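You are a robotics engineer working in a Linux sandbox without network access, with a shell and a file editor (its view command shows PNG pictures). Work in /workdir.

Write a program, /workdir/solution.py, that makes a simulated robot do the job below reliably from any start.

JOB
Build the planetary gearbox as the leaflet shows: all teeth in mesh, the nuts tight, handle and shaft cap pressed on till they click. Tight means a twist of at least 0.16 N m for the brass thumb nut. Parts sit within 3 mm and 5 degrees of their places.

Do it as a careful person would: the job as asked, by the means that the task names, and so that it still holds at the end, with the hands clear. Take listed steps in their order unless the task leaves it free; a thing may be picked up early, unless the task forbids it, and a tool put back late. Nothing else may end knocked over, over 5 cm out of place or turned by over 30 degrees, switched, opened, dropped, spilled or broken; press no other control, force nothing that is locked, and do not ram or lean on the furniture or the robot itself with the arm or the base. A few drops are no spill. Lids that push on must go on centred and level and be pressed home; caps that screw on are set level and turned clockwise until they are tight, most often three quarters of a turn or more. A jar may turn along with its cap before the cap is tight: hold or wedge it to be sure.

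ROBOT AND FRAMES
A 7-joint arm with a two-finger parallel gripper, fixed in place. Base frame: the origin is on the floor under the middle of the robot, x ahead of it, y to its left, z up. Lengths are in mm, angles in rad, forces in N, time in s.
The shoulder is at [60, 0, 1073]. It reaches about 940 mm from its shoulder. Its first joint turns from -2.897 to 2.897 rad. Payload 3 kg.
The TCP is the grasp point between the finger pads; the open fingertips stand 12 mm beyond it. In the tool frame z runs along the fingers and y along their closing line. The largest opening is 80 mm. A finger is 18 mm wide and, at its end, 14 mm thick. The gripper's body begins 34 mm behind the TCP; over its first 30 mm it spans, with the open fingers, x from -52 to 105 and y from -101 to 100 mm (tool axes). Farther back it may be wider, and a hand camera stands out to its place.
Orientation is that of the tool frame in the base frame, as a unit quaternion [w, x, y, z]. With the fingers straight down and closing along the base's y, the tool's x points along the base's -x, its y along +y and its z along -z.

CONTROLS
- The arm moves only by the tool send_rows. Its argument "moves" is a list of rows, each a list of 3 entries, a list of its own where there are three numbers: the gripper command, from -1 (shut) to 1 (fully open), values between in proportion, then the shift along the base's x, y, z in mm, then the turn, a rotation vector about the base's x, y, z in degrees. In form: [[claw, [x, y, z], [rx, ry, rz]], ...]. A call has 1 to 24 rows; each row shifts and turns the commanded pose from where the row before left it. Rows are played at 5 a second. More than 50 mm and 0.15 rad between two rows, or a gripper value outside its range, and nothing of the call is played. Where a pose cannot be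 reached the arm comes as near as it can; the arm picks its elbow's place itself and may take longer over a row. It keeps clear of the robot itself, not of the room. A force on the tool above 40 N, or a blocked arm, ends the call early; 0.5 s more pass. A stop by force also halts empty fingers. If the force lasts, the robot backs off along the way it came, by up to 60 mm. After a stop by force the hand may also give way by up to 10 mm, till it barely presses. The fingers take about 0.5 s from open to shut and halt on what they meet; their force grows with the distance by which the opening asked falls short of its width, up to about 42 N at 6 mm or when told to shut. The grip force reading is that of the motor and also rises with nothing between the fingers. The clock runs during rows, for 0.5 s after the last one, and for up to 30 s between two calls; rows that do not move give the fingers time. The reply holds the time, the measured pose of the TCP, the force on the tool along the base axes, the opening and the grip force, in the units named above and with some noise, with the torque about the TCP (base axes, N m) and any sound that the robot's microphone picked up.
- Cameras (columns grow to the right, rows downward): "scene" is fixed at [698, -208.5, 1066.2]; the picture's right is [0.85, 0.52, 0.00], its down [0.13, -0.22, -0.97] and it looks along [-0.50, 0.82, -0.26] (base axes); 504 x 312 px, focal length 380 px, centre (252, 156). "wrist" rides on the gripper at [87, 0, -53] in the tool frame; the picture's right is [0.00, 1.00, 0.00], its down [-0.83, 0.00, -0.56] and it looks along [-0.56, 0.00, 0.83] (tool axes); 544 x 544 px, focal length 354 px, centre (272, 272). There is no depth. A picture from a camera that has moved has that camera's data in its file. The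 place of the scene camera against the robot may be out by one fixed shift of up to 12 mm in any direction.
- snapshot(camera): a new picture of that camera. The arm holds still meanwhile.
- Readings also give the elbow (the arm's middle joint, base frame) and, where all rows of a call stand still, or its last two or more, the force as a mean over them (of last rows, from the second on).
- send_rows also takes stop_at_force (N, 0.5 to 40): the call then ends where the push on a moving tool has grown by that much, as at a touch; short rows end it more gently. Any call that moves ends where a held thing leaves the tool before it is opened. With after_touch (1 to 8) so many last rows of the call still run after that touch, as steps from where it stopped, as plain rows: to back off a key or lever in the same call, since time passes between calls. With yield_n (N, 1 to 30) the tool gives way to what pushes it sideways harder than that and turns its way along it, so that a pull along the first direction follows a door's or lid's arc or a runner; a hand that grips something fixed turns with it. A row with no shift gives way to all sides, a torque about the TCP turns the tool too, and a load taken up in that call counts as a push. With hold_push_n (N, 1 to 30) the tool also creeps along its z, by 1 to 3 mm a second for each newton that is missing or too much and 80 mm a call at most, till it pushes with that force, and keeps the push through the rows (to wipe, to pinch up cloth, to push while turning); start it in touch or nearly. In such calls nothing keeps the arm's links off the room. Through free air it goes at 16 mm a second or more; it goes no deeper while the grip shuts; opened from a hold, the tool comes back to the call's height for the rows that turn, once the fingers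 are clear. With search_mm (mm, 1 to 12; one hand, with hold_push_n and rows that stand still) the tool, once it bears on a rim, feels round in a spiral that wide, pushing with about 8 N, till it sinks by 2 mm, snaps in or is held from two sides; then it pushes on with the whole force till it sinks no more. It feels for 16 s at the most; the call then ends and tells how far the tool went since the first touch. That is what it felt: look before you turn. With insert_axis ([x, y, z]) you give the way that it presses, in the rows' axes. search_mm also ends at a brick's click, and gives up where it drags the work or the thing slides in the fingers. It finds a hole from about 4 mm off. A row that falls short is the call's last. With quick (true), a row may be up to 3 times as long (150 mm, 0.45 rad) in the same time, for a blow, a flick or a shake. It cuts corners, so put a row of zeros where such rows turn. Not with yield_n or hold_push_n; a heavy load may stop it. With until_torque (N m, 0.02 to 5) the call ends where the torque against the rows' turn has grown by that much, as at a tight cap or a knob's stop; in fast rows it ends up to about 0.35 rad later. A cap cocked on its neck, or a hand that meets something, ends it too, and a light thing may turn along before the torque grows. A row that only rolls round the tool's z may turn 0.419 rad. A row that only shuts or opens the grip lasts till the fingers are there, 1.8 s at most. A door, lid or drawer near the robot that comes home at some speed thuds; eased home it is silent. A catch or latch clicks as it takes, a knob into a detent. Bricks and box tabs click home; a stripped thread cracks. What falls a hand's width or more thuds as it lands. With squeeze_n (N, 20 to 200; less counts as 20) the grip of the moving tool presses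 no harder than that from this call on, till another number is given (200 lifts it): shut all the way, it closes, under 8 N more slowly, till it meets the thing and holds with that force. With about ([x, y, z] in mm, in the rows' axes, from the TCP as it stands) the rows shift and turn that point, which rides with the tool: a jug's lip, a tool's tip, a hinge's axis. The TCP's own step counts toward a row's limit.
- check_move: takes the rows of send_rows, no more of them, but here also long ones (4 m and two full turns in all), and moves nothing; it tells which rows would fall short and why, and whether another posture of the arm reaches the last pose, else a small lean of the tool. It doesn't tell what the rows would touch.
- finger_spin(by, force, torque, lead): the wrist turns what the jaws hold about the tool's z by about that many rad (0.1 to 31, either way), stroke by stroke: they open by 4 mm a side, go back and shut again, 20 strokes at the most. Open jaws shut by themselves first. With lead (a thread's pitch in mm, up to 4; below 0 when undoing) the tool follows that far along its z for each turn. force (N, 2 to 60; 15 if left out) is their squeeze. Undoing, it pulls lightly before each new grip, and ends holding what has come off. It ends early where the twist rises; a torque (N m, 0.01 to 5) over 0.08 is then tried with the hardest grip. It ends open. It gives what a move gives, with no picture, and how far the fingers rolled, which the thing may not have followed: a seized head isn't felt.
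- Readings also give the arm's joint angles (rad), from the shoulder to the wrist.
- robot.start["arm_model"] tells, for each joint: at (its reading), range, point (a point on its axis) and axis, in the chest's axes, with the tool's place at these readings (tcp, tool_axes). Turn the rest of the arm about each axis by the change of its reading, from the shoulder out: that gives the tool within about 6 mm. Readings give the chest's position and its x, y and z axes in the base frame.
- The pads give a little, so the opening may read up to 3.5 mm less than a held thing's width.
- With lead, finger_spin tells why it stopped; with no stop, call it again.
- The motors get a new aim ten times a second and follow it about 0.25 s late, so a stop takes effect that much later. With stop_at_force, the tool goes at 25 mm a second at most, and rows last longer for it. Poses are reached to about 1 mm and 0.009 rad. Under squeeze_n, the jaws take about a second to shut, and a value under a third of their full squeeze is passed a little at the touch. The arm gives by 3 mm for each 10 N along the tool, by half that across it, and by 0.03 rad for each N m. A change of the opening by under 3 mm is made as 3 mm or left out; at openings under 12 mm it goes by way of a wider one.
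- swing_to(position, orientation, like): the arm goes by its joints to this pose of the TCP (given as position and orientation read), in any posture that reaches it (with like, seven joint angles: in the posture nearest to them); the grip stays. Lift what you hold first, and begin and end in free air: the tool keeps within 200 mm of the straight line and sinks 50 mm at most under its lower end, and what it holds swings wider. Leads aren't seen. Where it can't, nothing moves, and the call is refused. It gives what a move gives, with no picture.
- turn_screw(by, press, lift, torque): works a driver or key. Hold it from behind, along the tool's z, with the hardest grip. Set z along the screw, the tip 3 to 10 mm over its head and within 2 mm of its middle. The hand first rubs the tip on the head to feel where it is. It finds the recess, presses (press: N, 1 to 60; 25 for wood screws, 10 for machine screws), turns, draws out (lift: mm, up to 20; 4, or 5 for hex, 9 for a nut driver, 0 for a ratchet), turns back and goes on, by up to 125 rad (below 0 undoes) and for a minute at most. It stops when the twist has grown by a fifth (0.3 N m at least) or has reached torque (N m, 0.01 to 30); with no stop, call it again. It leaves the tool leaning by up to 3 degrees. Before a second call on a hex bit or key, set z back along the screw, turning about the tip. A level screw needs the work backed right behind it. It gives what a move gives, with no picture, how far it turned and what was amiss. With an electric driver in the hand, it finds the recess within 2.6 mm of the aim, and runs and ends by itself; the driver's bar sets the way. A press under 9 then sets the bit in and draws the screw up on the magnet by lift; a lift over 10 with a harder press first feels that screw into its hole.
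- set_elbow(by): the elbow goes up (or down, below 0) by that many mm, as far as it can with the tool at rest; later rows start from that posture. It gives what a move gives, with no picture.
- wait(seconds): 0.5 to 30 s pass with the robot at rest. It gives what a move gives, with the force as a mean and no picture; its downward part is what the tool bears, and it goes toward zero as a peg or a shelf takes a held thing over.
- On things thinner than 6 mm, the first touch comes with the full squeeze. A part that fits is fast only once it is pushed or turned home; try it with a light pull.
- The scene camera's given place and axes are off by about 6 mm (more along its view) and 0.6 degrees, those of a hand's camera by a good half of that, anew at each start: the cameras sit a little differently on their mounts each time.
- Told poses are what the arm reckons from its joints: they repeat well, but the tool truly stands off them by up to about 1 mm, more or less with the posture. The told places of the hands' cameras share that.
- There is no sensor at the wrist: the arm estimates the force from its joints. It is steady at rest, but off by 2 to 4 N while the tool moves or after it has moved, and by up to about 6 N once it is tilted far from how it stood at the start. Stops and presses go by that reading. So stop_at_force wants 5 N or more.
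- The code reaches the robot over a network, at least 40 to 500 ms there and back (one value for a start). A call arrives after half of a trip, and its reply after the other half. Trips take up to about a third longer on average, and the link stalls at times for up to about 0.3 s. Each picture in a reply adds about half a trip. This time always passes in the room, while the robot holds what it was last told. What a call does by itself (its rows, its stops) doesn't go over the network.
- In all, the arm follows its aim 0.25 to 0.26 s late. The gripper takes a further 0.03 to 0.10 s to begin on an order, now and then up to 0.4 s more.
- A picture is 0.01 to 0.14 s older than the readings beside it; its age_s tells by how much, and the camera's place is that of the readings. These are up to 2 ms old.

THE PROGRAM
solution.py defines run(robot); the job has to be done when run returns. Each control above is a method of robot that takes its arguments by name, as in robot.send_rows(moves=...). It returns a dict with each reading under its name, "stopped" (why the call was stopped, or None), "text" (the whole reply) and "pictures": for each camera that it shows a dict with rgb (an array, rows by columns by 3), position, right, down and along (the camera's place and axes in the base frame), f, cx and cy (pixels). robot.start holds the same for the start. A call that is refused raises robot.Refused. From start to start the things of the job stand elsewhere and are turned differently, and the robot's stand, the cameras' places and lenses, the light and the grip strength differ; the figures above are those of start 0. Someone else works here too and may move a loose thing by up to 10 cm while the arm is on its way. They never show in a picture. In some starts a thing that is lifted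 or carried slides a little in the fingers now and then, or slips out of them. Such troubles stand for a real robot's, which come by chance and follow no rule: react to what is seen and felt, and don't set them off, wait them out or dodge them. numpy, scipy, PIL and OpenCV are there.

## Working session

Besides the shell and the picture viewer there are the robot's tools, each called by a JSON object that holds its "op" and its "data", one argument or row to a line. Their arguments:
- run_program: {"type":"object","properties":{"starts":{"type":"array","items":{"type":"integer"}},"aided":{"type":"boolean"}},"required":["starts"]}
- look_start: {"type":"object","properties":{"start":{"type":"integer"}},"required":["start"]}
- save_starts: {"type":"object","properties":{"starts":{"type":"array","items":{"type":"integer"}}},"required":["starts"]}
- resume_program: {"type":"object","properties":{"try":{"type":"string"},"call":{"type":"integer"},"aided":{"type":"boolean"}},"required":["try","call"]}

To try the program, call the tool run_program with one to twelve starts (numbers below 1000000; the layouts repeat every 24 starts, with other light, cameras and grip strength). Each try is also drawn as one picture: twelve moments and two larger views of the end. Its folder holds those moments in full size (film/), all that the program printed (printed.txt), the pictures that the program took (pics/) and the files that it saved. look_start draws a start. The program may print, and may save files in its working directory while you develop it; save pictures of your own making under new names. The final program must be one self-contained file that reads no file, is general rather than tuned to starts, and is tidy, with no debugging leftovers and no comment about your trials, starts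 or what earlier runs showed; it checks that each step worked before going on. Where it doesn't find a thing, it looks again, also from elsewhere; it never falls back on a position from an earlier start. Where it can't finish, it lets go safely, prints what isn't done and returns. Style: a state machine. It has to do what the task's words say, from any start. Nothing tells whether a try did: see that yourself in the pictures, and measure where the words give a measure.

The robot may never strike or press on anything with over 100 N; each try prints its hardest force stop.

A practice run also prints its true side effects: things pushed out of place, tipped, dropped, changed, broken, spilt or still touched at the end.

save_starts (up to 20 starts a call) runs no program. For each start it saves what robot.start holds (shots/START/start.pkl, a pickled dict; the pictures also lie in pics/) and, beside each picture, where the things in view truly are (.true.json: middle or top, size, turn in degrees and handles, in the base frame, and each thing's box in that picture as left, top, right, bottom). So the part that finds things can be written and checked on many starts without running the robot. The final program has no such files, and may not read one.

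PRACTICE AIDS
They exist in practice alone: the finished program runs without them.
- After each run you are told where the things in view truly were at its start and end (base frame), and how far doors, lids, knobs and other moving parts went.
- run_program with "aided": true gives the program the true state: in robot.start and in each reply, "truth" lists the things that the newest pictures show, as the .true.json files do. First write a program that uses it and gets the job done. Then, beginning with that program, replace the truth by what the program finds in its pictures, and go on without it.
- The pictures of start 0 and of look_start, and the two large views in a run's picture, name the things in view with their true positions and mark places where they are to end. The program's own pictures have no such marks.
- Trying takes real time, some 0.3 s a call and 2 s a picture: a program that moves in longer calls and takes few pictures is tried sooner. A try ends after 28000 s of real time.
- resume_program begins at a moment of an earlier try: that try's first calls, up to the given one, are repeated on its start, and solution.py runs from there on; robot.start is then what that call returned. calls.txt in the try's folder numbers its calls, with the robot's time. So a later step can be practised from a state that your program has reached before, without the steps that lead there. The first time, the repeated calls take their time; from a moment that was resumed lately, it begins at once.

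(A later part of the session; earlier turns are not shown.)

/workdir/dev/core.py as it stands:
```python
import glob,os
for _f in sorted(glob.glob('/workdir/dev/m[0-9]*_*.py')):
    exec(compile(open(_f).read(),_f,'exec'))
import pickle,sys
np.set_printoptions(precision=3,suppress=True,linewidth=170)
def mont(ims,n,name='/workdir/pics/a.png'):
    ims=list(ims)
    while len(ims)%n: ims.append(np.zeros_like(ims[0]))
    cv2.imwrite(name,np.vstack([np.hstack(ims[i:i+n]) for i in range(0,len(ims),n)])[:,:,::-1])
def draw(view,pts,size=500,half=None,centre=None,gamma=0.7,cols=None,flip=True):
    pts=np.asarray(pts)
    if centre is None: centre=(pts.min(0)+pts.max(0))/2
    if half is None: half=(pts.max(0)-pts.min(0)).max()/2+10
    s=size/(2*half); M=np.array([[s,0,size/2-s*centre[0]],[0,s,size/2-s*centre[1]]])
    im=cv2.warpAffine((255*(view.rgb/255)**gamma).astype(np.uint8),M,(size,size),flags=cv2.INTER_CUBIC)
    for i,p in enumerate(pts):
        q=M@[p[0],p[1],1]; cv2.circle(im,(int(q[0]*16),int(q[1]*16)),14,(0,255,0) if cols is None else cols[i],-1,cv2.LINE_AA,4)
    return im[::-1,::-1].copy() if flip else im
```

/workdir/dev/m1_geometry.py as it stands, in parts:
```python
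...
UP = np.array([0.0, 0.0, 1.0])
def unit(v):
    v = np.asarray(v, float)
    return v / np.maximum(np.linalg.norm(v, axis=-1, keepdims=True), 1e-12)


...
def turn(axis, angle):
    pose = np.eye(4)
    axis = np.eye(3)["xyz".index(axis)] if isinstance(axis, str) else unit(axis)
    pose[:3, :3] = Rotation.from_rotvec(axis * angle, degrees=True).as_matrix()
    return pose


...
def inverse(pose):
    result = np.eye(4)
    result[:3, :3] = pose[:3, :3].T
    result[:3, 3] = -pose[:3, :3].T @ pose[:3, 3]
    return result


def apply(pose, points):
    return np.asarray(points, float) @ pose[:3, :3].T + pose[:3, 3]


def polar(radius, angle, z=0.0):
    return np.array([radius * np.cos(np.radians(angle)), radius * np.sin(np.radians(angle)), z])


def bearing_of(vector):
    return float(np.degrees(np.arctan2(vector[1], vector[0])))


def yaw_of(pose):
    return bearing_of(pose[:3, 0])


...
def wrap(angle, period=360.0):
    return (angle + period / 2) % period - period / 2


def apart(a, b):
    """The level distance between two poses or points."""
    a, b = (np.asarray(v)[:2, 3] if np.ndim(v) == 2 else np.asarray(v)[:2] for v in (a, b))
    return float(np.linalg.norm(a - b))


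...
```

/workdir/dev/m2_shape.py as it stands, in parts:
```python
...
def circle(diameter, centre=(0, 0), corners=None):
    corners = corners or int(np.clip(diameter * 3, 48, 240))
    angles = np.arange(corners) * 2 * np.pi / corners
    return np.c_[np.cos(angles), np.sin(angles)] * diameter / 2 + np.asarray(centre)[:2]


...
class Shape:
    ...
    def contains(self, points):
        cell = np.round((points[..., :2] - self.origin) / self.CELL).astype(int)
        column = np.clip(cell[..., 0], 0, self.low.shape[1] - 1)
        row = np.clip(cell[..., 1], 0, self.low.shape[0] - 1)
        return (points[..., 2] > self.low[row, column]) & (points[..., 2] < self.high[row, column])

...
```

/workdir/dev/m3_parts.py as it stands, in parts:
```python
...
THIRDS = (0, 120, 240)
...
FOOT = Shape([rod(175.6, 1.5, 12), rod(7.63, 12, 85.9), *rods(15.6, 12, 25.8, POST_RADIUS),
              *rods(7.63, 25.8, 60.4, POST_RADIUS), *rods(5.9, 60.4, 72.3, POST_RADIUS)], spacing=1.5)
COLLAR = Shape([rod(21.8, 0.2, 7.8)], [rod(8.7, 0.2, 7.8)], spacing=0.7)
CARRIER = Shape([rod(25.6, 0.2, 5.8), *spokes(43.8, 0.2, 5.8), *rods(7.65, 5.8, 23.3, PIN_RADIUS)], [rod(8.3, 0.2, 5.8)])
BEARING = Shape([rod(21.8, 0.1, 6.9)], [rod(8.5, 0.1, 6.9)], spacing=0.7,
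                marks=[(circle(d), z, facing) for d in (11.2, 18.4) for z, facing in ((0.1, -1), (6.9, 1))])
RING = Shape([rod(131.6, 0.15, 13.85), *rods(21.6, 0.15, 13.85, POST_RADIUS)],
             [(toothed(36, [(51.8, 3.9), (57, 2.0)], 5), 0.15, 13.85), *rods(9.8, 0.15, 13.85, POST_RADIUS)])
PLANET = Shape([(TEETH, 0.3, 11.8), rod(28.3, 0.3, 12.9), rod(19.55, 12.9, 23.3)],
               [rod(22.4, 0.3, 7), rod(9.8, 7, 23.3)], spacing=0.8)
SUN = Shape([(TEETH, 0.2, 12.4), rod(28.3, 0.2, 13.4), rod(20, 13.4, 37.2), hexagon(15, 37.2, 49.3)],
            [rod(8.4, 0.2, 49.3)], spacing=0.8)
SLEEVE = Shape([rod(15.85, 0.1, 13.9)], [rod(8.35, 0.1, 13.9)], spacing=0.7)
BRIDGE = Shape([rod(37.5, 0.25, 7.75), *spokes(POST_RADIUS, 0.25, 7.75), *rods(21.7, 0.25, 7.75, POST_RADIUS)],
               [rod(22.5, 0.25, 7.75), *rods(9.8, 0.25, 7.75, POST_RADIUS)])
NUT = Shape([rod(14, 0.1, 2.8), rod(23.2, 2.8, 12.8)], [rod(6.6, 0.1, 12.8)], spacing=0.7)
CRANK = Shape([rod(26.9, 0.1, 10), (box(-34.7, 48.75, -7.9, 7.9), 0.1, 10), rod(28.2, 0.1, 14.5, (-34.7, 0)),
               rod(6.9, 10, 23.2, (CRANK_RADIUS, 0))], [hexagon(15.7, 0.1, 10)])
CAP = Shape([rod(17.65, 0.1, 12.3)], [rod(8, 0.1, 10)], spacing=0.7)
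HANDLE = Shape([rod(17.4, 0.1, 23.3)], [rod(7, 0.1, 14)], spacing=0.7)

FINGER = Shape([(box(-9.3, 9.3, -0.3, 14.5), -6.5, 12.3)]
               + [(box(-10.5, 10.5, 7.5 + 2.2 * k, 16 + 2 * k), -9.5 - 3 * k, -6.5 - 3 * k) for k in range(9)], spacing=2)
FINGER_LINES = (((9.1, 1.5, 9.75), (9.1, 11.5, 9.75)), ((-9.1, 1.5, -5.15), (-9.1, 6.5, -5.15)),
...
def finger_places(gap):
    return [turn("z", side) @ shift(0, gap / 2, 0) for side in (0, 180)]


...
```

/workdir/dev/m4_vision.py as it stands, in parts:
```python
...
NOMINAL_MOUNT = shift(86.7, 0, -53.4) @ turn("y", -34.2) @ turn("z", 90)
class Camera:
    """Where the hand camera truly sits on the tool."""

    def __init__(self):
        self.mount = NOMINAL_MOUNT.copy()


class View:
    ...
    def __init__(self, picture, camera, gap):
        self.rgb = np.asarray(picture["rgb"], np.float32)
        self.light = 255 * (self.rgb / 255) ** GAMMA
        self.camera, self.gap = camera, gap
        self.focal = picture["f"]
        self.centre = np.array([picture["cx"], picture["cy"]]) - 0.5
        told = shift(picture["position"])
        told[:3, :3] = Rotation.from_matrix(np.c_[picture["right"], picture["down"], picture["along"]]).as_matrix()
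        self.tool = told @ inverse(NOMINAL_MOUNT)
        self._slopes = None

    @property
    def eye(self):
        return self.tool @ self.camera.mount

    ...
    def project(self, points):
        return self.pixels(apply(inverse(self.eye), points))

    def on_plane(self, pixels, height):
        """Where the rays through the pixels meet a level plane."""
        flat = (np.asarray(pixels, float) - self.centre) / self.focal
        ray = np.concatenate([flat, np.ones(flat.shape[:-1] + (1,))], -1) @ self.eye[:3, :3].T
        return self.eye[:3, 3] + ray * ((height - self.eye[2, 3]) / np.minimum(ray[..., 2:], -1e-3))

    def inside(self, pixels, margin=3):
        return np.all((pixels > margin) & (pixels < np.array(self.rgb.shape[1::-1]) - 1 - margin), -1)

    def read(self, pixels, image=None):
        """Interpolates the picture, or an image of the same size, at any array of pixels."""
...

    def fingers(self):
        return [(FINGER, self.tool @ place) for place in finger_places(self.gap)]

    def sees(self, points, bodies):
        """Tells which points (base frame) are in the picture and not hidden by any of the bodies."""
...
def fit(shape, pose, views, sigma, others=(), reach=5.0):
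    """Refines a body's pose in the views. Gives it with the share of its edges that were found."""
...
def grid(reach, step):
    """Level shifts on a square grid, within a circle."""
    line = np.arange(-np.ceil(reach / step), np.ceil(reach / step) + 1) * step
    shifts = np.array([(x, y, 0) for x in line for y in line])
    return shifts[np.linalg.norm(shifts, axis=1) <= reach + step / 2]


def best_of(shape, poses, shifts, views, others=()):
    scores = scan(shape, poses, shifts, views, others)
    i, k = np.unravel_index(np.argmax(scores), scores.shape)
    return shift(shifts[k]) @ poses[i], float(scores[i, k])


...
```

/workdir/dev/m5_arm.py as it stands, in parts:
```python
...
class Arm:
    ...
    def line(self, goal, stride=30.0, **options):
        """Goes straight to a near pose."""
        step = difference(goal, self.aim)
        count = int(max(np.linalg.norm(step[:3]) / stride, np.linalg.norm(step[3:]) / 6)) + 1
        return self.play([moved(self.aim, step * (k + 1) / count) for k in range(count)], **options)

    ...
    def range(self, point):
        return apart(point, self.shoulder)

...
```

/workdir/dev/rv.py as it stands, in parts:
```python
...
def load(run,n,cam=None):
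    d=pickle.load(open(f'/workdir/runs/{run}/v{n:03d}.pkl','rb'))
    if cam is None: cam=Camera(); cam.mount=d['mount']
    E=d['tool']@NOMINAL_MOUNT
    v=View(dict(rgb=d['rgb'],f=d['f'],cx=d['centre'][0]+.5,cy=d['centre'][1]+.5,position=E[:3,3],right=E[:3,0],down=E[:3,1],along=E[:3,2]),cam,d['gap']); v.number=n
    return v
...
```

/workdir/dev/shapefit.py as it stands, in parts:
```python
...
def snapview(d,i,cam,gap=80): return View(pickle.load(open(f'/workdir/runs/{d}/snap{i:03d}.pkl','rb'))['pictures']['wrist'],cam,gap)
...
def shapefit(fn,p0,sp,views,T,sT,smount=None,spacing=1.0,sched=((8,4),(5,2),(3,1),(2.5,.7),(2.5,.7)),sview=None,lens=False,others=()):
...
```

```bash
cd /workdir; cat > dev/colstat.py <<'EOF'
exec(open('/workdir/dev/shapefit.py').read())
L=pickle.load(open('/workdir/dev/labels.pkl','rb')); D={}
def feat(rgb,white):
    c=np.log(rgb/white+0.06); return np.stack([c[...,0]-c[...,1],c[...,2]-c[...,1],np.log((rgb/white).max(-1)+.06)],-1)
for st,(mount,F,parts) in L.items():
    cam=Camera(); cam.mount=mount; views=[snapview(f'004_start{st}',i,cam) for i in range(1,15)]
    ring=apply(F,[polar(r,a) for r in (98,104) for a in range(0,360,6)])
    ws=[]
    for v in views:
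        m=v.sees(ring,v.fingers()); ws.append(np.median(v.read(v.project(ring[m])),0) if m.sum()>40 else None)
    white=np.median([w for w in ws[:4] if w is not None],0)
    print(st,white,[int(w[1]) for w in ws if w is not None])
    for name,P in parts+[('FOOT',F),('BOARD',None)]:
        for v in views[4:]:
            if P is None:
                pts=np.array([p[:3,3]+polar(26,a) for n,p in parts if n in('NUT','BEARING') for a in range(0,360,20)]); pts[:,2]=748
                m=v.sees(pts,v.fingers()); c=v.read(v.project(pts[m]))
            else:
                S=globals()[name]; k=max(1,len(S.skin)//200); pts=apply(P,S.skin[::k]); n=S.outward[::k]@P[:3,:3].T
                m=(unit(v.eye[:3,3]-pts)*n).sum(1)>.3
                if not v.inside(v.project(P[:3,3])): continue
                m[m]=v.sees(pts[m]+.5*n[m],[(S,P)]+v.fingers()); c=v.read(v.project(pts[m]))
            if len(c)>15: D.setdefault(name,[]).append((st,feat(c,white)))
im=np.full((1000,1300,3),255,np.uint8)
cols=dict(COLLAR=(130,60,200),CARRIER=(220,200,0),BEARING=(255,120,180),RING=(150,150,150),PLANET=(255,120,0),SUN=(0,150,150),SLEEVE=(0,0,0),BRIDGE=(0,60,255),NUT=(120,80,0),CRANK=(220,0,0),HANDLE=(0,200,0),FOOT=(80,80,120),BOARD=(0,255,255))
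for name,l in D.items():
    A=np.vstack([f for _,f in l]); M=np.array([np.median(f,0) for _,f in l])
    print(name,'median',np.median(A,0),'p10',np.percentile(A,10,0),'p90',np.percentile(A,90,0),'| of medians',M.min(0),M.max(0))
    for u,w,_ in M: cv2.circle(im,(int(600+u*450),int(400-w*450)),3,cols[name],-1)
cv2.line(im,(600,0),(600,1000),(200,200,200)); cv2.line(im,(0,400),(1300,400),(200,200,200))
mont([im],1)
EOF
time python dev/colstat.py
```

```text
0 [138.573 125.481 110.984] [120, 156, 125, 125, 162, 157, 129, 136, 162, 154]
1 [172.049 160.771 142.417] [167, 179, 148, 154, 179, 178, 178, 168, 207, 213]
2 [149.755 146.271 140.101] [138, 169, 152, 140, 148, 168, 164, 135, 173, 172]
3 [83.604 81.686 75.062] [83, 81, 79, 81, 96, 110, 82, 100]
4 [ 86.396  95.002 103.607] [92, 104, 97, 91, 106, 112, 112, 94, 123, 124]
5 [124.127 118.833 113.793] [118, 143, 119, 108, 137, 134, 147, 133, 155, 167]
6 [172.591 187.401 182.635] [181, 218, 193, 159, 221, 208, 209, 203, 224, 238]
8 [118.646 110.929 102.433] [112, 149, 105, 108, 130, 137, 133, 108, 139, 158]
9 [125.952 126.185 112.116] [125, 151, 126, 115, 159, 171, 129, 160, 163]
10 [152.047 154.02  152.781] [150, 167, 151, 156, 168, 185, 181, 169, 197, 224]
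COLLAR median [0.321 0.599 0.033] p10 [ 0.227  0.144 -0.86 ] p90 [0.429 0.752 0.301] | of medians [ 0.226  0.234 -0.138] [0.399 0.763 0.353]
CARRIER median [ 0.158 -1.171  0.397] p10 [ 0.117 -1.615 -0.141] p90 [ 0.206 -0.723  0.58 ] | of medians [ 0.052 -1.534  0.154] [ 0.196 -0.898  0.63 ]
RING median [ 0.013  0.032 -0.033] p10 [-0.005 -0.182 -1.031] p90 [0.14  0.051 0.185] | of medians [ 0.004 -0.059 -0.217] [0.064 0.045 0.201]
PLANET median [ 0.682 -0.718 -0.071] p10 [ 0.495 -1.122 -0.755] p90 [ 0.939 -0.375  0.402] | of medians [ 0.436 -1.025 -0.57 ] [ 0.779 -0.315  0.411]
SUN median [-0.692  0.001 -0.496] p10 [-0.975 -0.169 -1.097] p90 [-0.197  0.04   0.098] | of medians [-0.86  -0.103 -0.81 ] [-0.498  0.039 -0.295]
BRIDGE median [-0.401  0.486  0.126] p10 [-0.512  0.322 -0.572] p90 [-0.138  0.545  0.308] | of medians [-0.52   0.387 -0.47 ] [-0.247  0.588  0.329]
SLEEVE median [ 0.047 -0.044  0.107] p10 [ 0.004 -0.25  -0.74 ] p90 [0.164 0.007 0.524] | of medians [ 0.003 -0.298 -0.442] [ 0.182 -0.     0.437]
CRANK median [ 0.92  -0.07  -0.011] p10 [ 0.642 -0.308 -0.655] p90 [ 1.191 -0.013  0.309] | of medians [ 0.666 -0.151 -0.558] [ 1.245 -0.011  0.321]
NUT median [ 0.226 -0.908  0.172] p10 [ 0.004 -1.133 -0.482] p90 [ 0.355 -0.354  0.728] | of medians [-0.05  -1.165 -0.756] [ 0.378 -0.214  1.069]
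BEARING median [ 0.397 -0.082 -0.177] p10 [ 0.116 -0.319 -0.743] p90 [ 0.951 -0.006  0.191] | of medians [ 0.135 -0.145 -0.82 ] [ 0.768 -0.005  0.291]
FOOT median [-0.008  0.039 -0.461] p10 [-0.031  0.013 -0.882] p90 [ 0.012  0.059 -0.255] | of medians [-0.03   0.028 -0.768] [ 0.009  0.059 -0.183]
BOARD median [ 0.172 -0.298  0.2  ] p10 [ 0.147 -0.335 -0.21 ] p90 [ 0.199 -0.264  0.374] | of medians [ 0.152 -0.334 -0.326] [ 0.198 -0.254  0.45 ]
HANDLE median [ 0.002  0.013 -1.2  ] p10 [-0.032 -0.248 -1.586] p90 [ 0.123  0.05  -0.737] | of medians [-0.001  0.012 -1.232] [ 0.007  0.016 -1.169]
real	0m1.713s
user	0m1.675s
sys	0m0.236s
```

View /workdir/pics/a.png

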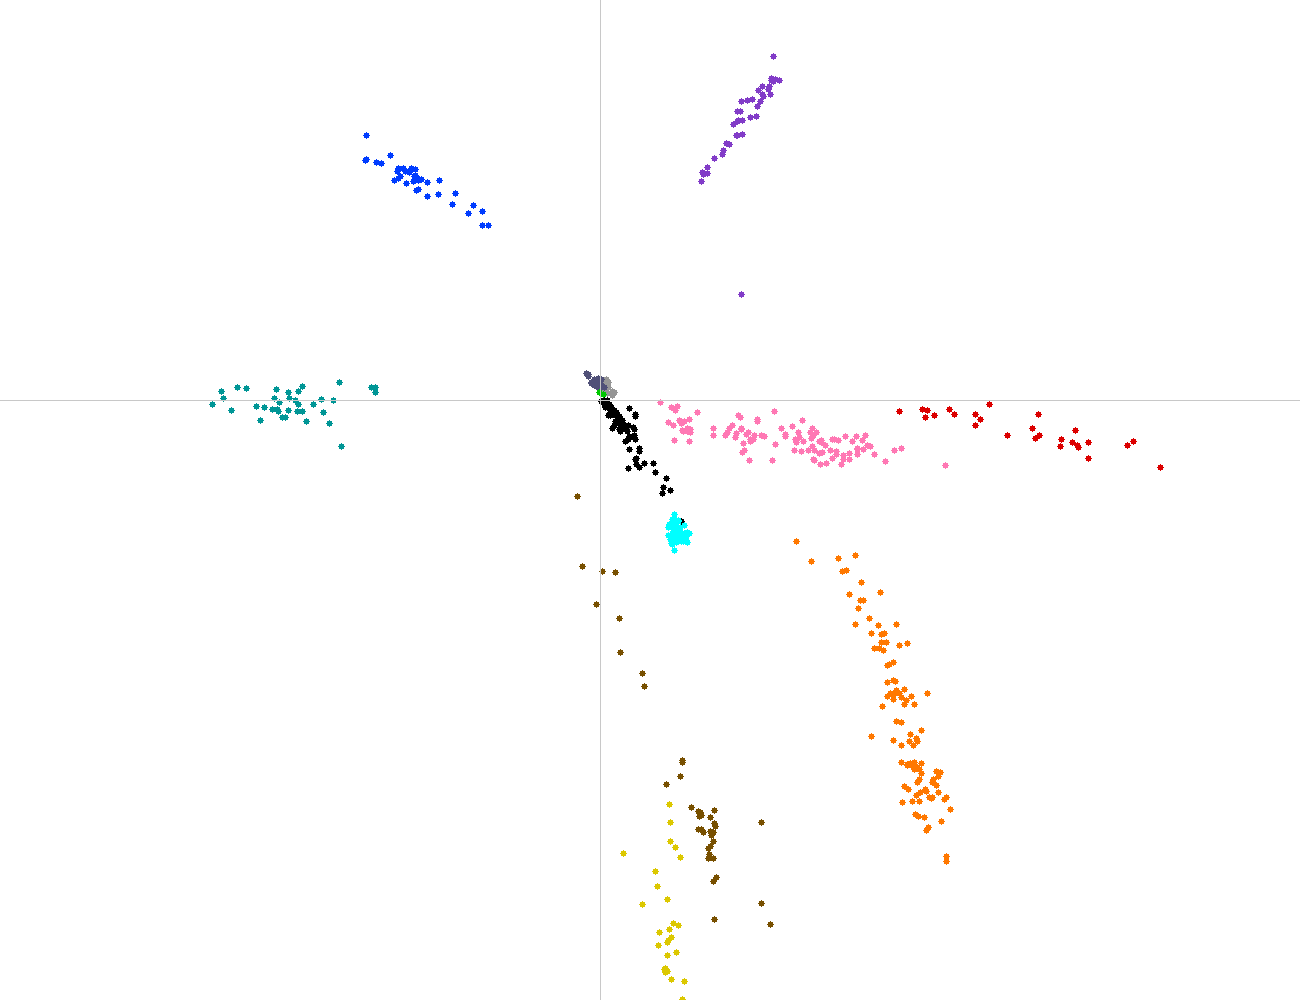

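```bash
cd /workdir; cat > dev/t9.py <<'EOF'
exec(open('/workdir/dev/shapefit.py').read())
L=pickle.load(open('/workdir/dev/labels.pkl','rb')); ims=[]
for st,(mount,F,parts) in L.items():
    cam=Camera(); cam.mount=mount; views=[snapview(f'004_start{st}',i,cam) for i in range(5,15)]
    az=bearing_of(F[:3,3]-[60,0,0])
    # best view of green cap
    best=None
    for v in views:
        c=np.log(v.rgb/255+.05); g=cv2.GaussianBlur(np.minimum(c[...,1]-c[...,0],(c[...,1]-c[...,2])*1.5),(0,0),4)
        k=np.unravel_index(np.argmax(g),g.shape)
        if best is None or g[k]>best[0]: best=(g[k],v,k)
    _,v,k=best; ring=apply(F,[polar(r,a) for r in (98,104) for a in range(0,360,6)])
    v0=snapview(f'004_start{st}',1,cam); white=np.median(v0.read(v0.project(ring)),0)
    c=np.log(v.rgb[k[0]-3:k[0]+4,k[1]-3:k[1]+4].reshape(-1,3)/white+.06).mean(0); print(st,c[0]-c[1],c[2]-c[1],bearing_of([c[0]-c[1],c[2]-c[1]]),v.on_plane(np.array(k[::-1]),760))
    ims.append(draw(views[1],np.array([[-9,-9]]),330,272,np.array([272,272.])))
mont(ims,4)
EOF
python dev/t9.py
```

```text
0 nan nan nan [445.059 437.808 760.   ]
1 -0.8307413 -0.5484117 -146.5692901611328 [523.225 322.412 760.   ]
2 -0.7307663 -0.45747626 -147.95248413085938 [497.917 -45.67  760.   ]
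3 -0.8134514 -0.60434234 -143.38999938964844 [591.613 886.677 760.   ]
4 -0.9489258 -0.5661845 -149.17723083496094 [592.161 151.118 760.   ]
5 -0.7996787 -0.5158453 -147.17532348632812 [464.505 384.725 760.   ]
6 -0.7082484 -0.48387823 -145.65895080566406 [495.918 250.608 760.   ]
8 -0.88644916 -0.5686109 -147.3219451904297 [546.598  68.988 760.   ]
9 -0.7221774 -0.54228216 -143.09715270996094 [530.406 942.889 760.   ]
10 -0.7614641 -0.50164145 -146.62368774414062 [417.052 392.353 760.   ]/workdir/dev/t9.py:14: RuntimeWarning: Mean of empty slice.
  c=np.log(v.rgb[k[0]-3:k[0]+4,k[1]-3:k[1]+4].reshape(-1,3)/white+.06).mean(0); print(st,c[0]-c[1],c[2]-c[1],bearing_of([c[0]-c[1],c[2]-c[1]]),v.on_plane(np.array(k[::-1]),760))
numpy/_core/_methods.py:136: RuntimeWarning: invalid value encountered in divide
  ret = um.true_divide(
```

View /workdir/pics/a.png

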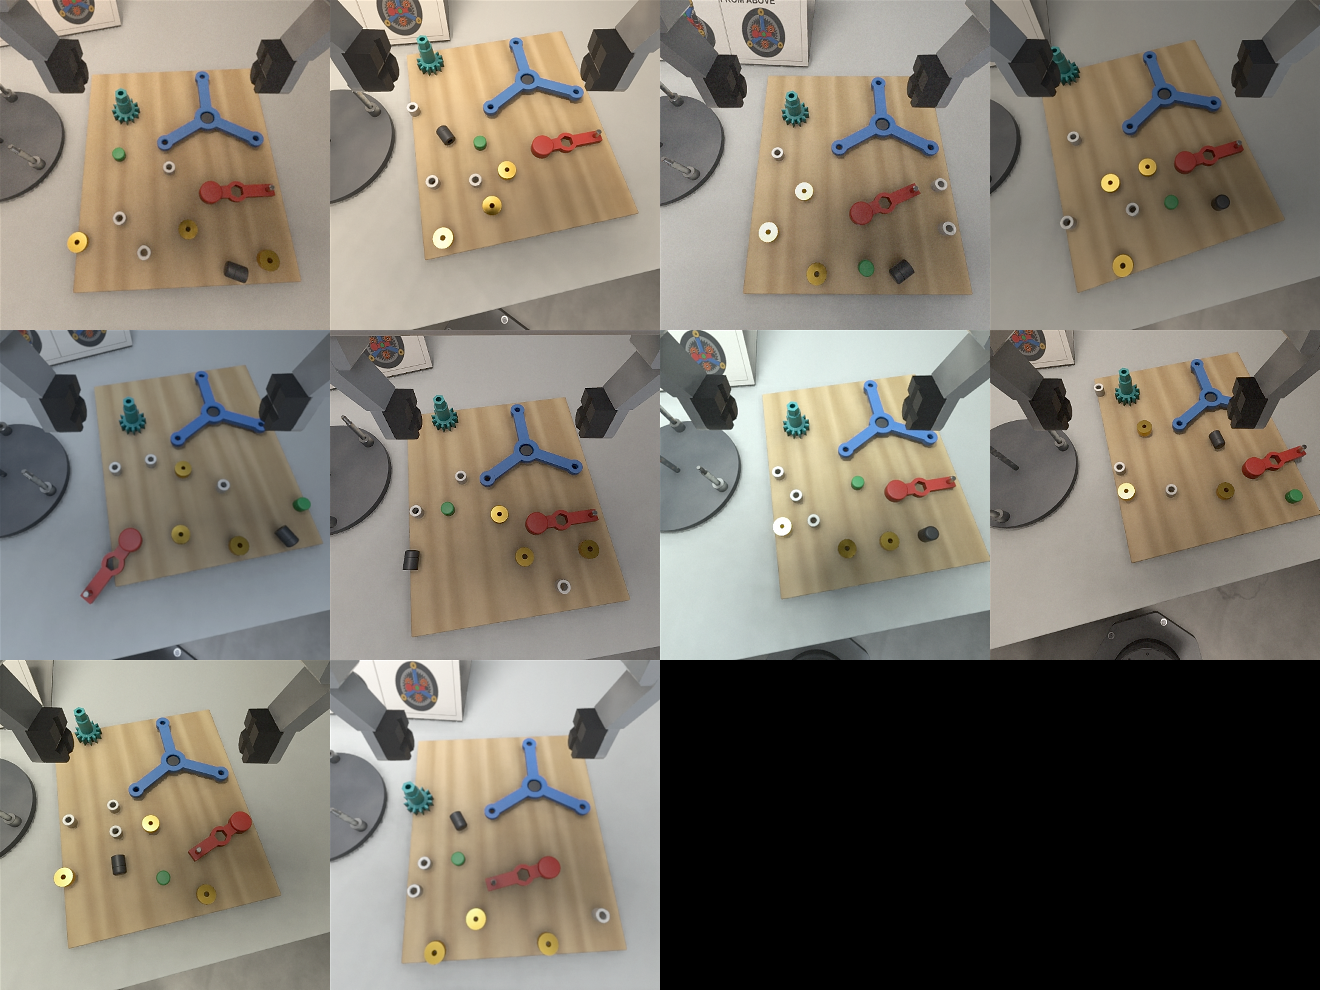

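```bash
cd /workdir; cat >> dev/m3_parts.py <<'EOF'


def ramp(value, low, high):
    return np.clip((value - low) / (high - low), 0, 1)


def tinted(hue, strength, width=13.0):
    """A paint: how well a picture's hue, saturation and brightness agree with a colour."""
    return lambda h, s, b: np.exp(-0.5 * (wrap(h - hue) / width) ** 4) * ramp(s, 0.45 * strength, strength)


def grey(dark, dim, bright, glaring):
    return lambda h, s, b: ramp(s, 0.26, 0.12) * ramp(b, dark, dim) * ramp(b, glaring, bright)


def brass(h, s, b):
    """Polished brass is yellow, or white where it mirrors a lamp."""
    return np.maximum(tinted(-80, 0.7, 17)(h, s - 0.45 * ramp(s, 0.7, 0.4) * s, b), ramp(b, 0.9, 1.0))


def round_grips(height, width):
    return [((0, 0, height), yaw, width) for yaw in range(0, 360, 15)]


def arm_grips(height, radii):
    return [(polar(r, a, height), a + side, 16) for r in radii for a in THIRDS for side in (0, 180)]


class Kind:
    """A sort of part: how it looks, after what turn it looks the same, and where it can be held."""

    def __init__(self, name, shape, paint, period=0, grips=(), count=1, reversible=False, painted=None):
        self.name, self.shape, self.paint, self.period = name, shape, paint, period
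        self.grips, self.count, self.reversible = grips, count, reversible
        chance = np.random.default_rng(0)
        skin = chance.permutation(np.nonzero(painted(shape.skin) if painted else np.ones(len(shape.skin)))[0])
        self.skin, self.outward = shape.skin[skin[:130]], shape.outward[skin[:130]]
        rim = chance.permutation(np.nonzero(shape.sharp & (shape.prism >= 0))[0])[:110]
        self.rim, self.first, self.second = shape.point[rim], shape.first[rim], shape.second[rim]
        self.template = self._template()

    def _template(self):
        """The part from above, averaged over all turns and less its mean, on a 2 mm grid."""
        line = np.arange(-int(self.shape.radius / 2) - 4, int(self.shape.radius / 2) + 5) * 2.0
        radius = np.hypot(*np.meshgrid(line, line))
        rings = np.arange(0, line[-1] + 1)
        points = np.array([[polar(r, a, self.shape.bottom + 3) for a in range(0, 360, 3)] for r in rings])
        cover = np.interp(radius, rings, self.shape.contains(points).mean(1))
        inside = radius <= line[-1]
        template = (cover - cover[inside].mean()) * inside
        return (template / np.sum(template * cover)).astype(np.float32)


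KINDS = {kind.name: kind for kind in (
    Kind("carrier", CARRIER, tinted(-83, 0.85), 120, arm_grips(1, (29,)), painted=lambda p: p[:, 2] < 6),
    Kind("crank", CRANK, tinted(-5, 0.6), 360, [((0, 0, 1.5), yaw, 27) for yaw in (0, 180)]),
    Kind("bridge", BRIDGE, tinted(130, 0.4, 16), 120, arm_grips(0.5, (31, 50)), reversible=True),
    Kind("ring", RING, grey(-1.6, -0.6, 0.45, 0.9), 120, reversible=True, grips=[
        (polar(58.6, a + b, 2), a + b + side, 14.5) for a in THIRDS for b in range(25, 100, 10) for side in (90, -90)]),
    Kind("planet", PLANET, tinted(-45, 0.65), 30, round_grips(14.5, 20), 3),
    Kind("sun", SUN, tinted(180, 0.45, 16), 60, round_grips(26, 20)),
    Kind("collar", COLLAR, tinted(60, 0.4, 18), 0, round_grips(1.5, 22), reversible=True),
    Kind("cap", CAP, tinted(-146, 0.55), 0, round_grips(3, 18)),
    Kind("nut", NUT, brass, 0, round_grips(3.5, 24), 3),
    Kind("bearing", BEARING, tinted(-8, 0.45, 16), 0, round_grips(1, 22), 3, True,
         lambda p: np.abs(np.hypot(p[:, 0], p[:, 1]) - 7.4) < 1.4),
    Kind("sleeve", SLEEVE, grey(-0.9, 0.45, 2, 3), 0, round_grips(3, 16), 3, True),
    Kind("handle", HANDLE, grey(-9, -8, -0.9, -0.4), 0, round_grips(9, 18)))}
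BASE = Kind("foot", FOOT, lambda h, s, b: ramp(b, 0.0, -0.6), 120)
EOF
python - <<'EOF'
s=open('/workdir/dev/m4_vision.py').read()
s=s.replace('''    """Where the hand camera truly sits on the tool."""

    def __init__(self):
        self.mount = NOMINAL_MOUNT.copy()
''','''    """Where a camera truly sits on the tool, and the colour that the grey table has in it."""

    def __init__(self):
        self.mount = NOMINAL_MOUNT.copy()
        self.white = np.full(3, 128.0)
''')
s=s.replace("        self._slopes = None\n","        self._slopes, self._colours, self._paints = None, None, {}\n        self.free = self._mask_fingers()\n")
s=s.replace('''    def fingers(self):
        return [(FINGER, self.tool @ place) for place in finger_places(self.gap)]
''','''    def painted(self, kind):
        """How well each pixel agrees with the paint of a kind of part."""
        if self._colours is None:
            soft = cv2.GaussianBlur(self.rgb, (0, 0), 0.8)
            red, green, blue = np.log(soft / self.camera.white.astype(np.float32) + 0.06).transpose(2, 0, 1)
            glare = 1.0 * (soft.min(2) > 225) * (self.camera.white.max() < 200)
            self._colours = (np.degrees(np.arctan2(blue - green, red - green)), np.hypot(blue - green, red - green),
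                             np.maximum(np.minimum(np.maximum(red, np.maximum(green, blue)), 0.8), glare - 9 * (glare < 1)))
        if kind not in self._paints:
            self._paints[kind] = (255 * kind.paint(*self._colours)).astype(np.uint8)
        return self._paints[kind]

    def fingers(self):
        return [] if self.gap is None else [(FINGER, self.tool @ place) for place in finger_places(self.gap)]

    def _mask_fingers(self):
        free = np.zeros(self.rgb.shape[:2], np.uint8)
        free[2:-2, 2:-2] = 255
        for shape, pose in self.fingers():
            for outline, z0, z1, _ in shape.prisms:
                corners = np.vstack([np.c_[outline, np.full(len(outline), z)] for z in (z0, z1)])
                cv2.fillConvexPoly(free, cv2.convexHull(self.project(apply(pose, corners)).astype(np.int32)), 0)
        return cv2.erode(free, np.ones((5, 5), np.uint8))

    def shows(self, points):
        """Tells which points are in the picture and not behind the fingers."""
        local = apply(inverse(self.eye), points)
        return (self.read(self.pixels(local), self.free) > 127) & (local[..., 2] > 20)
''')
s=s.replace('''FINGER = Shape''','''FINGER = Shape''')
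open('/workdir/dev/m4_vision.py','w').write(s)
s=open('/workdir/dev/m3_parts.py').read()
s=s.replace("for k in range(9)], spacing=2)","for k in range(12)], spacing=2)")
open('/workdir/dev/m3_parts.py','w').write(s)
EOF
cat > dev/m4b_search.py <<'EOF'


# ----------------------------------------------------------------------------------------------
# Search: colour proposes places, a swarm of poses closes in on each, and the edges decide.
# ----------------------------------------------------------------------------------------------

def propose(kind, views, centre, radius, heights, count):
    """The points near centre, at any of the heights, where the views show most of a part's paint."""
    line = np.arange(-radius, radius + 1, 2.0)
    x, y = np.meshgrid(centre[0] + line, centre[1] + line)
    responses = []
    for height in heights:
        ground = np.dstack([x, y, np.full(x.shape, height)]).astype(np.float32)
        total, weight = np.zeros(x.shape, np.float32), np.full(x.shape, 1e-12, np.float32)
        for view in views:
            local = apply(inverse(view.eye), ground)
            pixels = view.pixels(local)
            trust = view.read(pixels, view.free) * (local[..., 2] > 20) / np.sum(local ** 2, 2) ** 2
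            total += view.read(pixels, view.painted(kind)) / 255 * trust
            weight += trust
        responses.append(cv2.filter2D(total / weight, -1, kind.template))
    response = np.max(responses, 0)
    peaks = np.argwhere((response == ndimage.maximum_filter(response, int(kind.shape.radius / 2) * 2 + 1)) & (response > 0.06))
    peaks = sorted(map(tuple, peaks), key=lambda peak: -response[peak])[:count]
    return [np.array([x[peak], y[peak], heights[np.argmax([r[peak] for r in responses])]]) for peak in peaks]


def colour_score(kind, poses, views):
    """For each pose: the paint on the part's faces less the paint just outside its contour."""
    rotation, origin = poses[:, :3, :3].astype(np.float32), poses[:, None, :3, 3].astype(np.float32)
    sums = np.zeros((4, len(poses)))
    for view in views:
        back = inverse(view.eye).astype(np.float32)
        turned, offset = (back[:3, :3] @ rotation).transpose(0, 2, 1), origin @ back[:3, :3].T + back[:3, 3]
        eye = -offset @ turned.transpose(0, 2, 1)
        sight = unit(eye - kind.shape.middle).astype(np.float32)[:, 0]
        facing = np.maximum(sight @ kind.outward.T, 0)
        contour = (sight @ kind.first.T) * (sight @ kind.second.T) < 0.02
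        outside = kind.first + kind.second
        outside = unit(outside - (sight @ outside.T)[..., None] * sight[:, None])
        for row, points, weight in ((0, kind.skin, facing), (2, kind.rim + 2.2 * outside, contour)):
            pixels = view.pixels(points.astype(np.float32) @ turned + offset)
            weight = weight * (view.read(pixels, view.free) > 127)
            sums[row] += np.sum(view.read(pixels, view.painted(kind)) * weight, 1) / 255
            sums[row + 1] += np.sum(weight, 1)
    return sums[0] / (sums[1] + 3) - sums[2] / (sums[3] + 3)


def scatter(poses, middle, distance, angle, tilt, chance):
    """The poses, each shifted and turned about the part's middle at random."""
    count = len(poses)
    spin = Rotation.from_rotvec(chance.normal(size=(count, 3)) * np.c_[tilt, tilt, np.full(count, angle)], degrees=True)
    result = poses.copy()
    result[:, :3, :3] = spin.as_matrix() @ poses[:, :3, :3]
    result[:, :3, 3] += (poses[:, :3, :3] - result[:, :3, :3]) @ middle + chance.normal(size=(count, 3)) * distance
    return result


def swarm(kind, views, point, tilts):
    """For each range of tilts, the pose near a point that best explains the part's paint."""
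    chance, shape, found = np.random.default_rng(0), kind.shape, []
    for low, high in tilts:
        count = 600 if kind.period or high > low else 150
        angles = np.c_[chance.uniform(0, 360, count), chance.uniform(low, high, count), chance.uniform(0, 360, count)]
        poses = np.tile(np.eye(4), (count, 1, 1))
        poses[:, :3, :3] = Rotation.from_euler("ZYZ", angles, degrees=True).as_matrix()
        poses[:, :3, 3] = point - poses[:, :3, :3] @ shape.middle + chance.normal(size=(count, 3)) * (3 + shape.radius / 20)
        for size, kept in ((4, 24), (3, 20), (2.2, 14), (1.6, 10), (1.2, 6), (0.8, 4), (0.5, 3)):
            best = poses[np.argsort(-colour_score(kind, poses, views))[:kept]]
            angle = np.degrees(size / shape.reach)
            copies = np.repeat(best, 160 // kept, 0)
            poses = np.vstack([best, scatter(copies, shape.middle, size * 0.7, angle, np.full(len(copies), angle * (high > low)), chance)])
        scores = colour_score(kind, poses, views)
        found.append((float(scores.max()), poses[np.argmax(scores)]))
    return found


def nearest_views(views, point, count=3):
    """The views that show a point best."""
    views = [view for view in views if view.shows(point)]
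    return sorted(views, key=lambda v: np.linalg.norm(v.eye[:3, 3] - point) * (1 + np.sum((v.project(point) / v.centre - 1) ** 4)))[:count]
EOF
cat > dev/t10.py <<'EOF'
exec(open('/workdir/dev/shapefit.py').read())
import time
L=pickle.load(open('/workdir/dev/labels.pkl','rb'))
for st in map(int,sys.argv[1:]):
    mount,F,parts=L[st]
    cam=Camera(); cam.mount=mount; views=[snapview(f'004_start{st}',i,cam) for i in range(1,15)]
    ring=apply(F,[polar(r,a) for r in (98,104) for a in range(0,360,6)])
    cam.white=np.median(np.vstack([v.read(v.project(ring[v.shows(ring)])) for v in views[:4]]),0); views=views[4:]
    for name,kind in KINDS.items():
        t=time.time(); pts=propose(kind,views,F[:3,3],520,[748+min(kind.shape.top*.6,16)],kind.count+5); t1=time.time()-t; r=[]
        for p in pts:
            vs=nearest_views(views,p)
            if not vs: continue
            res=swarm(kind,vs,p,[(0,0),(90,90)] if name=='handle' else [(0,0)]); sc,P=max(res,key=lambda a:a[0])
            d=min([(apart(P,Q),P[2,3]-Q[2,3],wrap(yaw_of(P)-yaw_of(Q),kind.period or 1e-3)) for n,Q in parts if n==name.upper()]+[(99,0,0)])
            r.append('%.2f%s'%(sc,'*(%.1f %.1f %.0f)'%d if d[0]<10 else ''))
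        print(st,name,' '.join(r),'| %.1f %.1f'%(t1,time.time()-t-t1))
EOF
python dev/t10.py 0 3 6
```

```text
0 carrier 0.81*(1.0 -0.8 1) 0.21 0.17 0.14 0.14 0.11 | 0.7 0.4
0 crank 0.81*(1.0 -0.4 1) 0.25 0.28 0.16 0.09 | 0.4 0.2
0 bridge 0.81*(0.3 -1.2 -0) 0.20 0.19 0.13 0.20 | 0.4 0.2
0 ring 0.57*(1.0 4.5 -0) 0.29 0.41 0.42 0.19 | 0.2 0.3
0 planet 0.58*(0.1 3.6 -1) 0.47*(1.2 4.3 3) 0.46*(3.6 5.5 7) 0.13 0.11 0.07 0.21 0.11 | 0.4 0.5
0 sun 0.60*(0.9 -1.2 -28) 0.30 0.33 0.27 0.28 0.30 | 0.4 0.2
0 collar 0.69*(1.7 -2.3 -0) 0.12 | 0.4 0.1
0 cap 0.60 0.63 0.32 0.36 0.36 0.20 | 0.4 0.2
0 nut 0.69*(1.5 -1.1 -0) 0.48*(1.6 -3.8 0) 0.58 0.63 0.55 0.49*(3.6 -10.2 -0) 0.36 0.47 | 0.4 0.3
0 bearing 0.91*(0.8 -0.7 -0) 0.85*(0.7 -1.1 0) 0.93*(0.3 -0.1 0) 0.61 0.49 0.47 0.40 0.60 | 0.4 0.3
0 sleeve 0.62*(0.9 2.6 0) 0.60*(0.4 -0.5 -0) 0.54*(1.0 -0.5 -0) 0.39 0.60 0.66 0.25 0.23 | 0.2 0.2
0 handle 0.74 0.41 0.63 0.86 0.72 0.42 | 0.2 0.3
3 carrier 0.78*(0.9 4.4 -2) 0.21 0.26 0.27 0.19 0.05 | 0.5 0.3
3 crank 0.81*(2.1 3.4 -1) 0.26 0.20 0.17 0.19 0.11 | 0.4 0.3
3 bridge 0.77*(0.4 -1.8 0) 0.26 0.12 0.11 | 0.4 0.2
3 ring 0.58*(1.2 -1.9 50) 0.36 0.36 0.16 0.16 | 0.2 0.3
3 planet 0.58*(3.6 12.4 -2) 0.50*(0.7 1.7 -2) 0.45*(1.5 1.5 2) 0.18 0.13 0.20 0.14 0.10 | 0.4 0.4
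3 sun 0.55*(2.5 0.1 7) 0.41 0.41 0.32 0.30 0.27 | 0.3 0.2
3 collar 0.82*(0.3 3.0 -0) 0.07 0.07 | 0.4 0.1
3 cap 0.63 0.61 0.23 0.21 0.30 0.30 | 0.3 0.2
3 nut 0.74 0.72*(6.8 -2.2 0) 0.75*(4.2 -3.2 0) 0.53 0.52 0.56 0.52 0.48 | 0.3 0.3
3 bearing 0.59 0.46 0.89*(0.9 0.3 0) 0.89*(0.4 -0.2 0) 0.90*(0.3 -0.7 0) 0.59 0.45 0.62 | 0.4 0.3
3 sleeve 0.73*(5.8 -5.8 0) 0.58*(3.7 -2.7 -0) 0.72 0.57*(5.9 4.1 -0) 0.45 0.18 0.77 0.54 | 0.2 0.2
3 handle 0.46 0.48 0.57 0.55 0.59 0.57 | 0.2 0.4
6 carrier 0.86*(0.4 -0.1 1) 0.36 0.26 0.16 0.13 0.11 | 0.5 0.3
6 crank 0.78*(0.2 2.2 -1) 0.19 0.25 0.16 0.14 0.26 | 0.4 0.3
6 bridge 0.77*(0.8 -1.8 -1) 0.23 0.14 0.10 | 0.4 0.2
6 ring 0.57*(2.1 -0.2 41) 0.25 0.24 0.32 | 0.2 0.3
6 planet 0.58*(2.2 4.7 -10) 0.54*(0.9 3.0 -2) 0.48*(0.9 1.4 -0) 0.08 0.09 0.11 0.15 | 0.4 0.3
6 sun 0.56*(2.1 -1.9 -3) 0.29 0.36 0.31 0.29 0.38 | 0.4 0.2
6 collar 0.78*(0.8 -1.2 0) | 0.4 0.1
6 cap 0.61 0.30 0.17 0.18 0.00 0.13 | 0.4 0.2
6 nut 0.72 0.77 0.72 0.50 0.56 0.83 0.60 0.48 | 0.3 0.3
6 bearing 0.88*(0.6 0.3 0) 0.93*(0.5 -0.3 -0) 0.64 0.58 0.91*(0.2 0.2 0) 0.37 0.49 0.54 | 0.4 0.4
6 sleeve 0.57*(0.7 3.6 -0) 0.77 0.51*(0.3 1.7 0) 0.59*(0.9 2.4 -0) 0.84 0.38 0.37 0.14 | 0.2 0.3
6 handle 0.82 0.58 0.48 0.83 0.83 0.39 | 0.2 0.3
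```

```bash
cd /workdir; cat >> dev/m4b_search.py <<'EOF'


def lowest(shape, pose):
    return float(apply(pose, shape.point[shape.sharp])[:, 2].min())


def sharpen(kind, pose, views, others, free):
    """Brings a rough pose onto the edges: first its place and turn, then all that is free."""
    shape = kind.shape
    shifts = (grid(2.4, 1.2)[:, None] + np.outer([-4, -2, 0, 2, 4], UP)).reshape(-1, 3)
    angles = {30: range(0, 30, 5), 60: range(0, 60, 5)}.get(kind.period, range(0, 120, 2) if shape is RING else [0])
    if len(angles) > 1:
        pose, _ = best_of(shape, [pose @ turn("z", a) for a in angles], shifts[::3], views[:2], others)
    pose, _ = best_of(shape, [pose], shifts, views, others)
    tilt = 6 if free else 0.3
    return fit(shape, pose, views, [2, 2, 2, tilt, tilt, 6], others, 3.5)
EOF
cat > dev/t10.py <<'EOF'
exec(open('/workdir/dev/shapefit.py').read())
import time
L=pickle.load(open('/workdir/dev/labels.pkl','rb'))
for st in map(int,sys.argv[1:]):
    mount,F,parts=L[st]
    cam=Camera(); cam.mount=mount; views=[snapview(f'004_start{st}',i,cam) for i in range(1,15)]
    ring=apply(F,[polar(r,a) for r in (98,104) for a in range(0,360,6)])
    cam.white=np.median(np.vstack([v.read(v.project(ring[v.shows(ring)])) for v in views[:4]]),0); views=views[4:]
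    for name,kind in KINDS.items():
        t=time.time(); pts=propose(kind,views,F[:3,3],520,[748+min(kind.shape.top*.6,16)],kind.count+5); t1=time.time()-t; r=[]
        for p in pts:
            vs=nearest_views(views,p)
            if not vs or apart(p,F)<90: continue
            res=swarm(kind,vs,p,[(0,0),(90,90)] if name=='handle' else [(0,0)]); sc,P=max(res,key=lambda a:a[0])
            if sc<.3: continue
            P,q=sharpen(kind,P,vs,(),False)
            d=min([(apart(P,Q),P[2,3]-Q[2,3],wrap(yaw_of(P)-yaw_of(Q),kind.period or 1e-3)) for n,Q in parts if n==name.upper()]+[(99,0,0)])
            r.append('%.2f/%.2f/%d/z%.0f%s'%(colour_score(kind,P[None],vs)[0],q,len(vs),lowest(kind.shape,P)-740,'*(%.1f %.1f %.0f)'%d if d[0]<10 else ''))
        print(st,name,'  '.join(r),'| %.1f'%(time.time()-t-t1))
EOF
python dev/t10.py 0 3 6
```

```text
0 carrier 0.80/0.76/3/z7*(0.4 -0.6 -0) | 0.5
0 crank 0.78/0.72/2/z8*(0.0 -0.0 -0) | 0.2
0 bridge 0.77/0.73/3/z14*(0.0 0.0 0) | 0.4
0 ring 0.53/0.70/3/z7*(0.1 0.0 0)  0.09/0.14/3/z9  -0.10/0.16/1/z14 | 2.5
0 planet 0.52/0.60/3/z8*(0.0 -0.1 -0)  0.43/0.62/3/z8*(0.1 -0.0 0)  0.37/0.44/2/z9*(1.3 4.0 1) | 0.8
0 sun 0.51/0.66/3/z8*(0.1 0.4 -0)  0.20/0.21/1/z13  0.24/0.19/1/z-11 | 0.6
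0 collar 0.66/0.85/3/z7*(0.1 -0.1 -0) | 0.2
0 cap 0.52/0.79/3/z8  0.61/0.55/1/z-1  0.25/0.41/2/z-1  0.34/0.39/1/z1  0.34/0.39/1/z1 | 0.3
0 nut 0.64/0.75/2/z8*(0.4 -0.6 -0)  0.43/0.74/2/z8*(0.3 -0.6 -0)  0.49/0.28/3/z-0  0.50/0.26/3/z0  0.41/0.36/3/z9  0.43/0.44/2/z3*(2.6 -5.6 -0)  0.25/0.19/2/z-9  0.46/0.33/3/z2 | 0.6
0 bearing 0.91/0.64/3/z12*(0.0 -0.0 -0)  0.84/0.65/3/z12*(0.0 0.0 0)  0.93/0.65/3/z12*(0.0 -0.0 0)  0.34/0.33/1/z8  0.35/0.31/2/z6  0.44/0.21/2/z-1  0.38/0.18/2/z7  0.31/0.32/1/z14 | 0.6
0 sleeve 0.59/0.66/2/z8*(0.4 -0.1 0)  0.58/0.69/2/z7*(0.9 -1.0 0)  0.51/0.72/3/z8*(0.1 -0.2 -0)  0.37/0.19/1/z6  -0.01/0.20/1/z-1  -0.20/0.29/1/z9 | 0.3
0 handle 0.64/0.67/2/z8  0.30/0.32/3/z4  0.41/0.40/1/z4  0.80/0.32/1/z12  0.67/0.34/1/z21  0.28/0.15/1/z13 | 0.4
3 carrier 0.66/0.55/3/z10*(2.1 4.0 -1) | 0.4
3 crank 0.76/0.57/3/z10*(0.9 1.4 0) | 0.4
3 bridge 0.76/0.46/3/z16*(1.4 0.8 -0) | 0.4
3 ring 0.42/0.63/3/z6*(0.2 -0.2 0)  0.22/0.07/2/z-4  -0.03/0.10/3/z-3 | 2.4
3 planet 0.51/0.61/1/z10*(0.7 2.3 0)  0.48/0.51/3/z10*(0.2 0.2 -0)  0.43/0.37/3/z9*(1.0 0.9 1) | 0.7
3 sun 0.45/0.53/3/z10*(1.8 1.2 3)  0.34/0.14/1/z12  0.18/0.17/1/z8  0.13/0.12/1/z-1  0.12/0.14/3/z-11 | 0.8
3 collar 0.77/0.69/2/z12*(0.4 0.8 -0) | 0.2
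3 cap 0.55/0.77/1/z7  0.59/0.61/1/z5 | 0.2
3 nut 0.74/0.78/1/z6  0.58/0.48/2/z7*(5.6 -1.6 0)  0.73/0.56/2/z7*(3.9 -2.6 0)  0.49/0.39/1/z-10  0.36/0.23/2/z-1  0.47/0.27/3/z1  0.50/0.31/3/z-1  0.43/0.31/3/z-1 | 0.5
3 bearing 0.40/0.27/3/z8  0.42/0.19/2/z7  0.84/0.57/3/z12*(0.4 0.3 0)  0.88/0.55/3/z11*(0.4 -0.6 0)  0.88/0.57/3/z13*(0.1 0.1 0)  0.42/0.38/1/z3  0.42/0.16/3/z10  0.40/0.42/1/z9 | 0.6
3 sleeve 0.70/0.65/1/z3*(5.9 -5.5 -0)  0.56/0.67/3/z8*(4.3 -1.5 0)  0.05/0.52/1/z9  0.51/0.51/2/z8*(4.8 -0.8 -0)  0.07/0.39/1/z4  -0.02/0.42/1/z3 | 0.3
3 handle 0.34/0.26/3/z12  0.37/0.21/2/z18  0.29/0.31/1/z8  0.49/0.22/2/z9  0.55/0.28/2/z12  0.49/0.21/3/z13 | 0.7
6 carrier 0.84/0.64/3/z8*(0.2 -0.1 -0)  0.26/0.11/1/z23 | 0.5
6 crank 0.78/0.62/3/z6*(0.1 -0.3 -0) | 0.4
6 bridge 0.74/0.60/3/z13*(0.3 0.7 -0) | 0.3
6 ring 0.30/0.71/3/z6*(0.0 -0.1 -0)  0.16/0.08/3/z-4 | 1.8
6 planet 0.51/0.61/2/z-0*(0.2 -0.2 -0)  0.51/0.56/3/z8*(0.2 0.2 -0)  0.44/0.57/3/z10*(0.1 0.2 -0) | 0.6
6 sun 0.46/0.63/3/z9*(3.0 2.3 0)  0.16/0.25/1/z-5  0.26/0.13/1/z2  0.28/0.21/2/z-4 | 0.7
6 collar 0.77/0.79/3/z7*(0.0 -0.1 -0) | 0.1
6 cap 0.53/0.71/3/z7 | 0.3
6 nut 0.65/0.65/3/z10  0.69/0.66/2/z10  0.68/0.60/2/z9  0.49/0.30/1/z12  0.45/0.16/1/z1  0.82/0.33/1/z4  0.44/0.37/1/z12  0.38/0.23/3/z-1 | 0.4
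6 bearing 0.88/0.60/3/z12*(0.0 -0.0 -0)  0.92/0.69/3/z11*(0.0 -0.0 -0)  0.63/0.36/1/z4  0.33/0.27/3/z5  0.91/0.67/3/z12*(0.0 -0.0 0)  0.34/0.19/3/z6  0.35/0.20/3/z8  0.36/0.35/2/z19 | 0.7
6 sleeve 0.56/0.64/3/z10*(1.6 3.6 -0)  0.46/0.54/1/z9  0.48/0.65/3/z8*(1.2 1.8 -0)  0.58/0.65/3/z9*(0.9 2.8 -0)  -0.01/0.14/1/z3  0.27/0.37/1/z5  0.16/0.41/1/z3 | 0.4
6 handle 0.73/0.25/1/z14  0.33/0.15/1/z17  0.45/0.39/2/z9  0.63/0.19/1/z14  0.82/0.23/1/z7  0.23/0.32/3/z7 | 0.5
```

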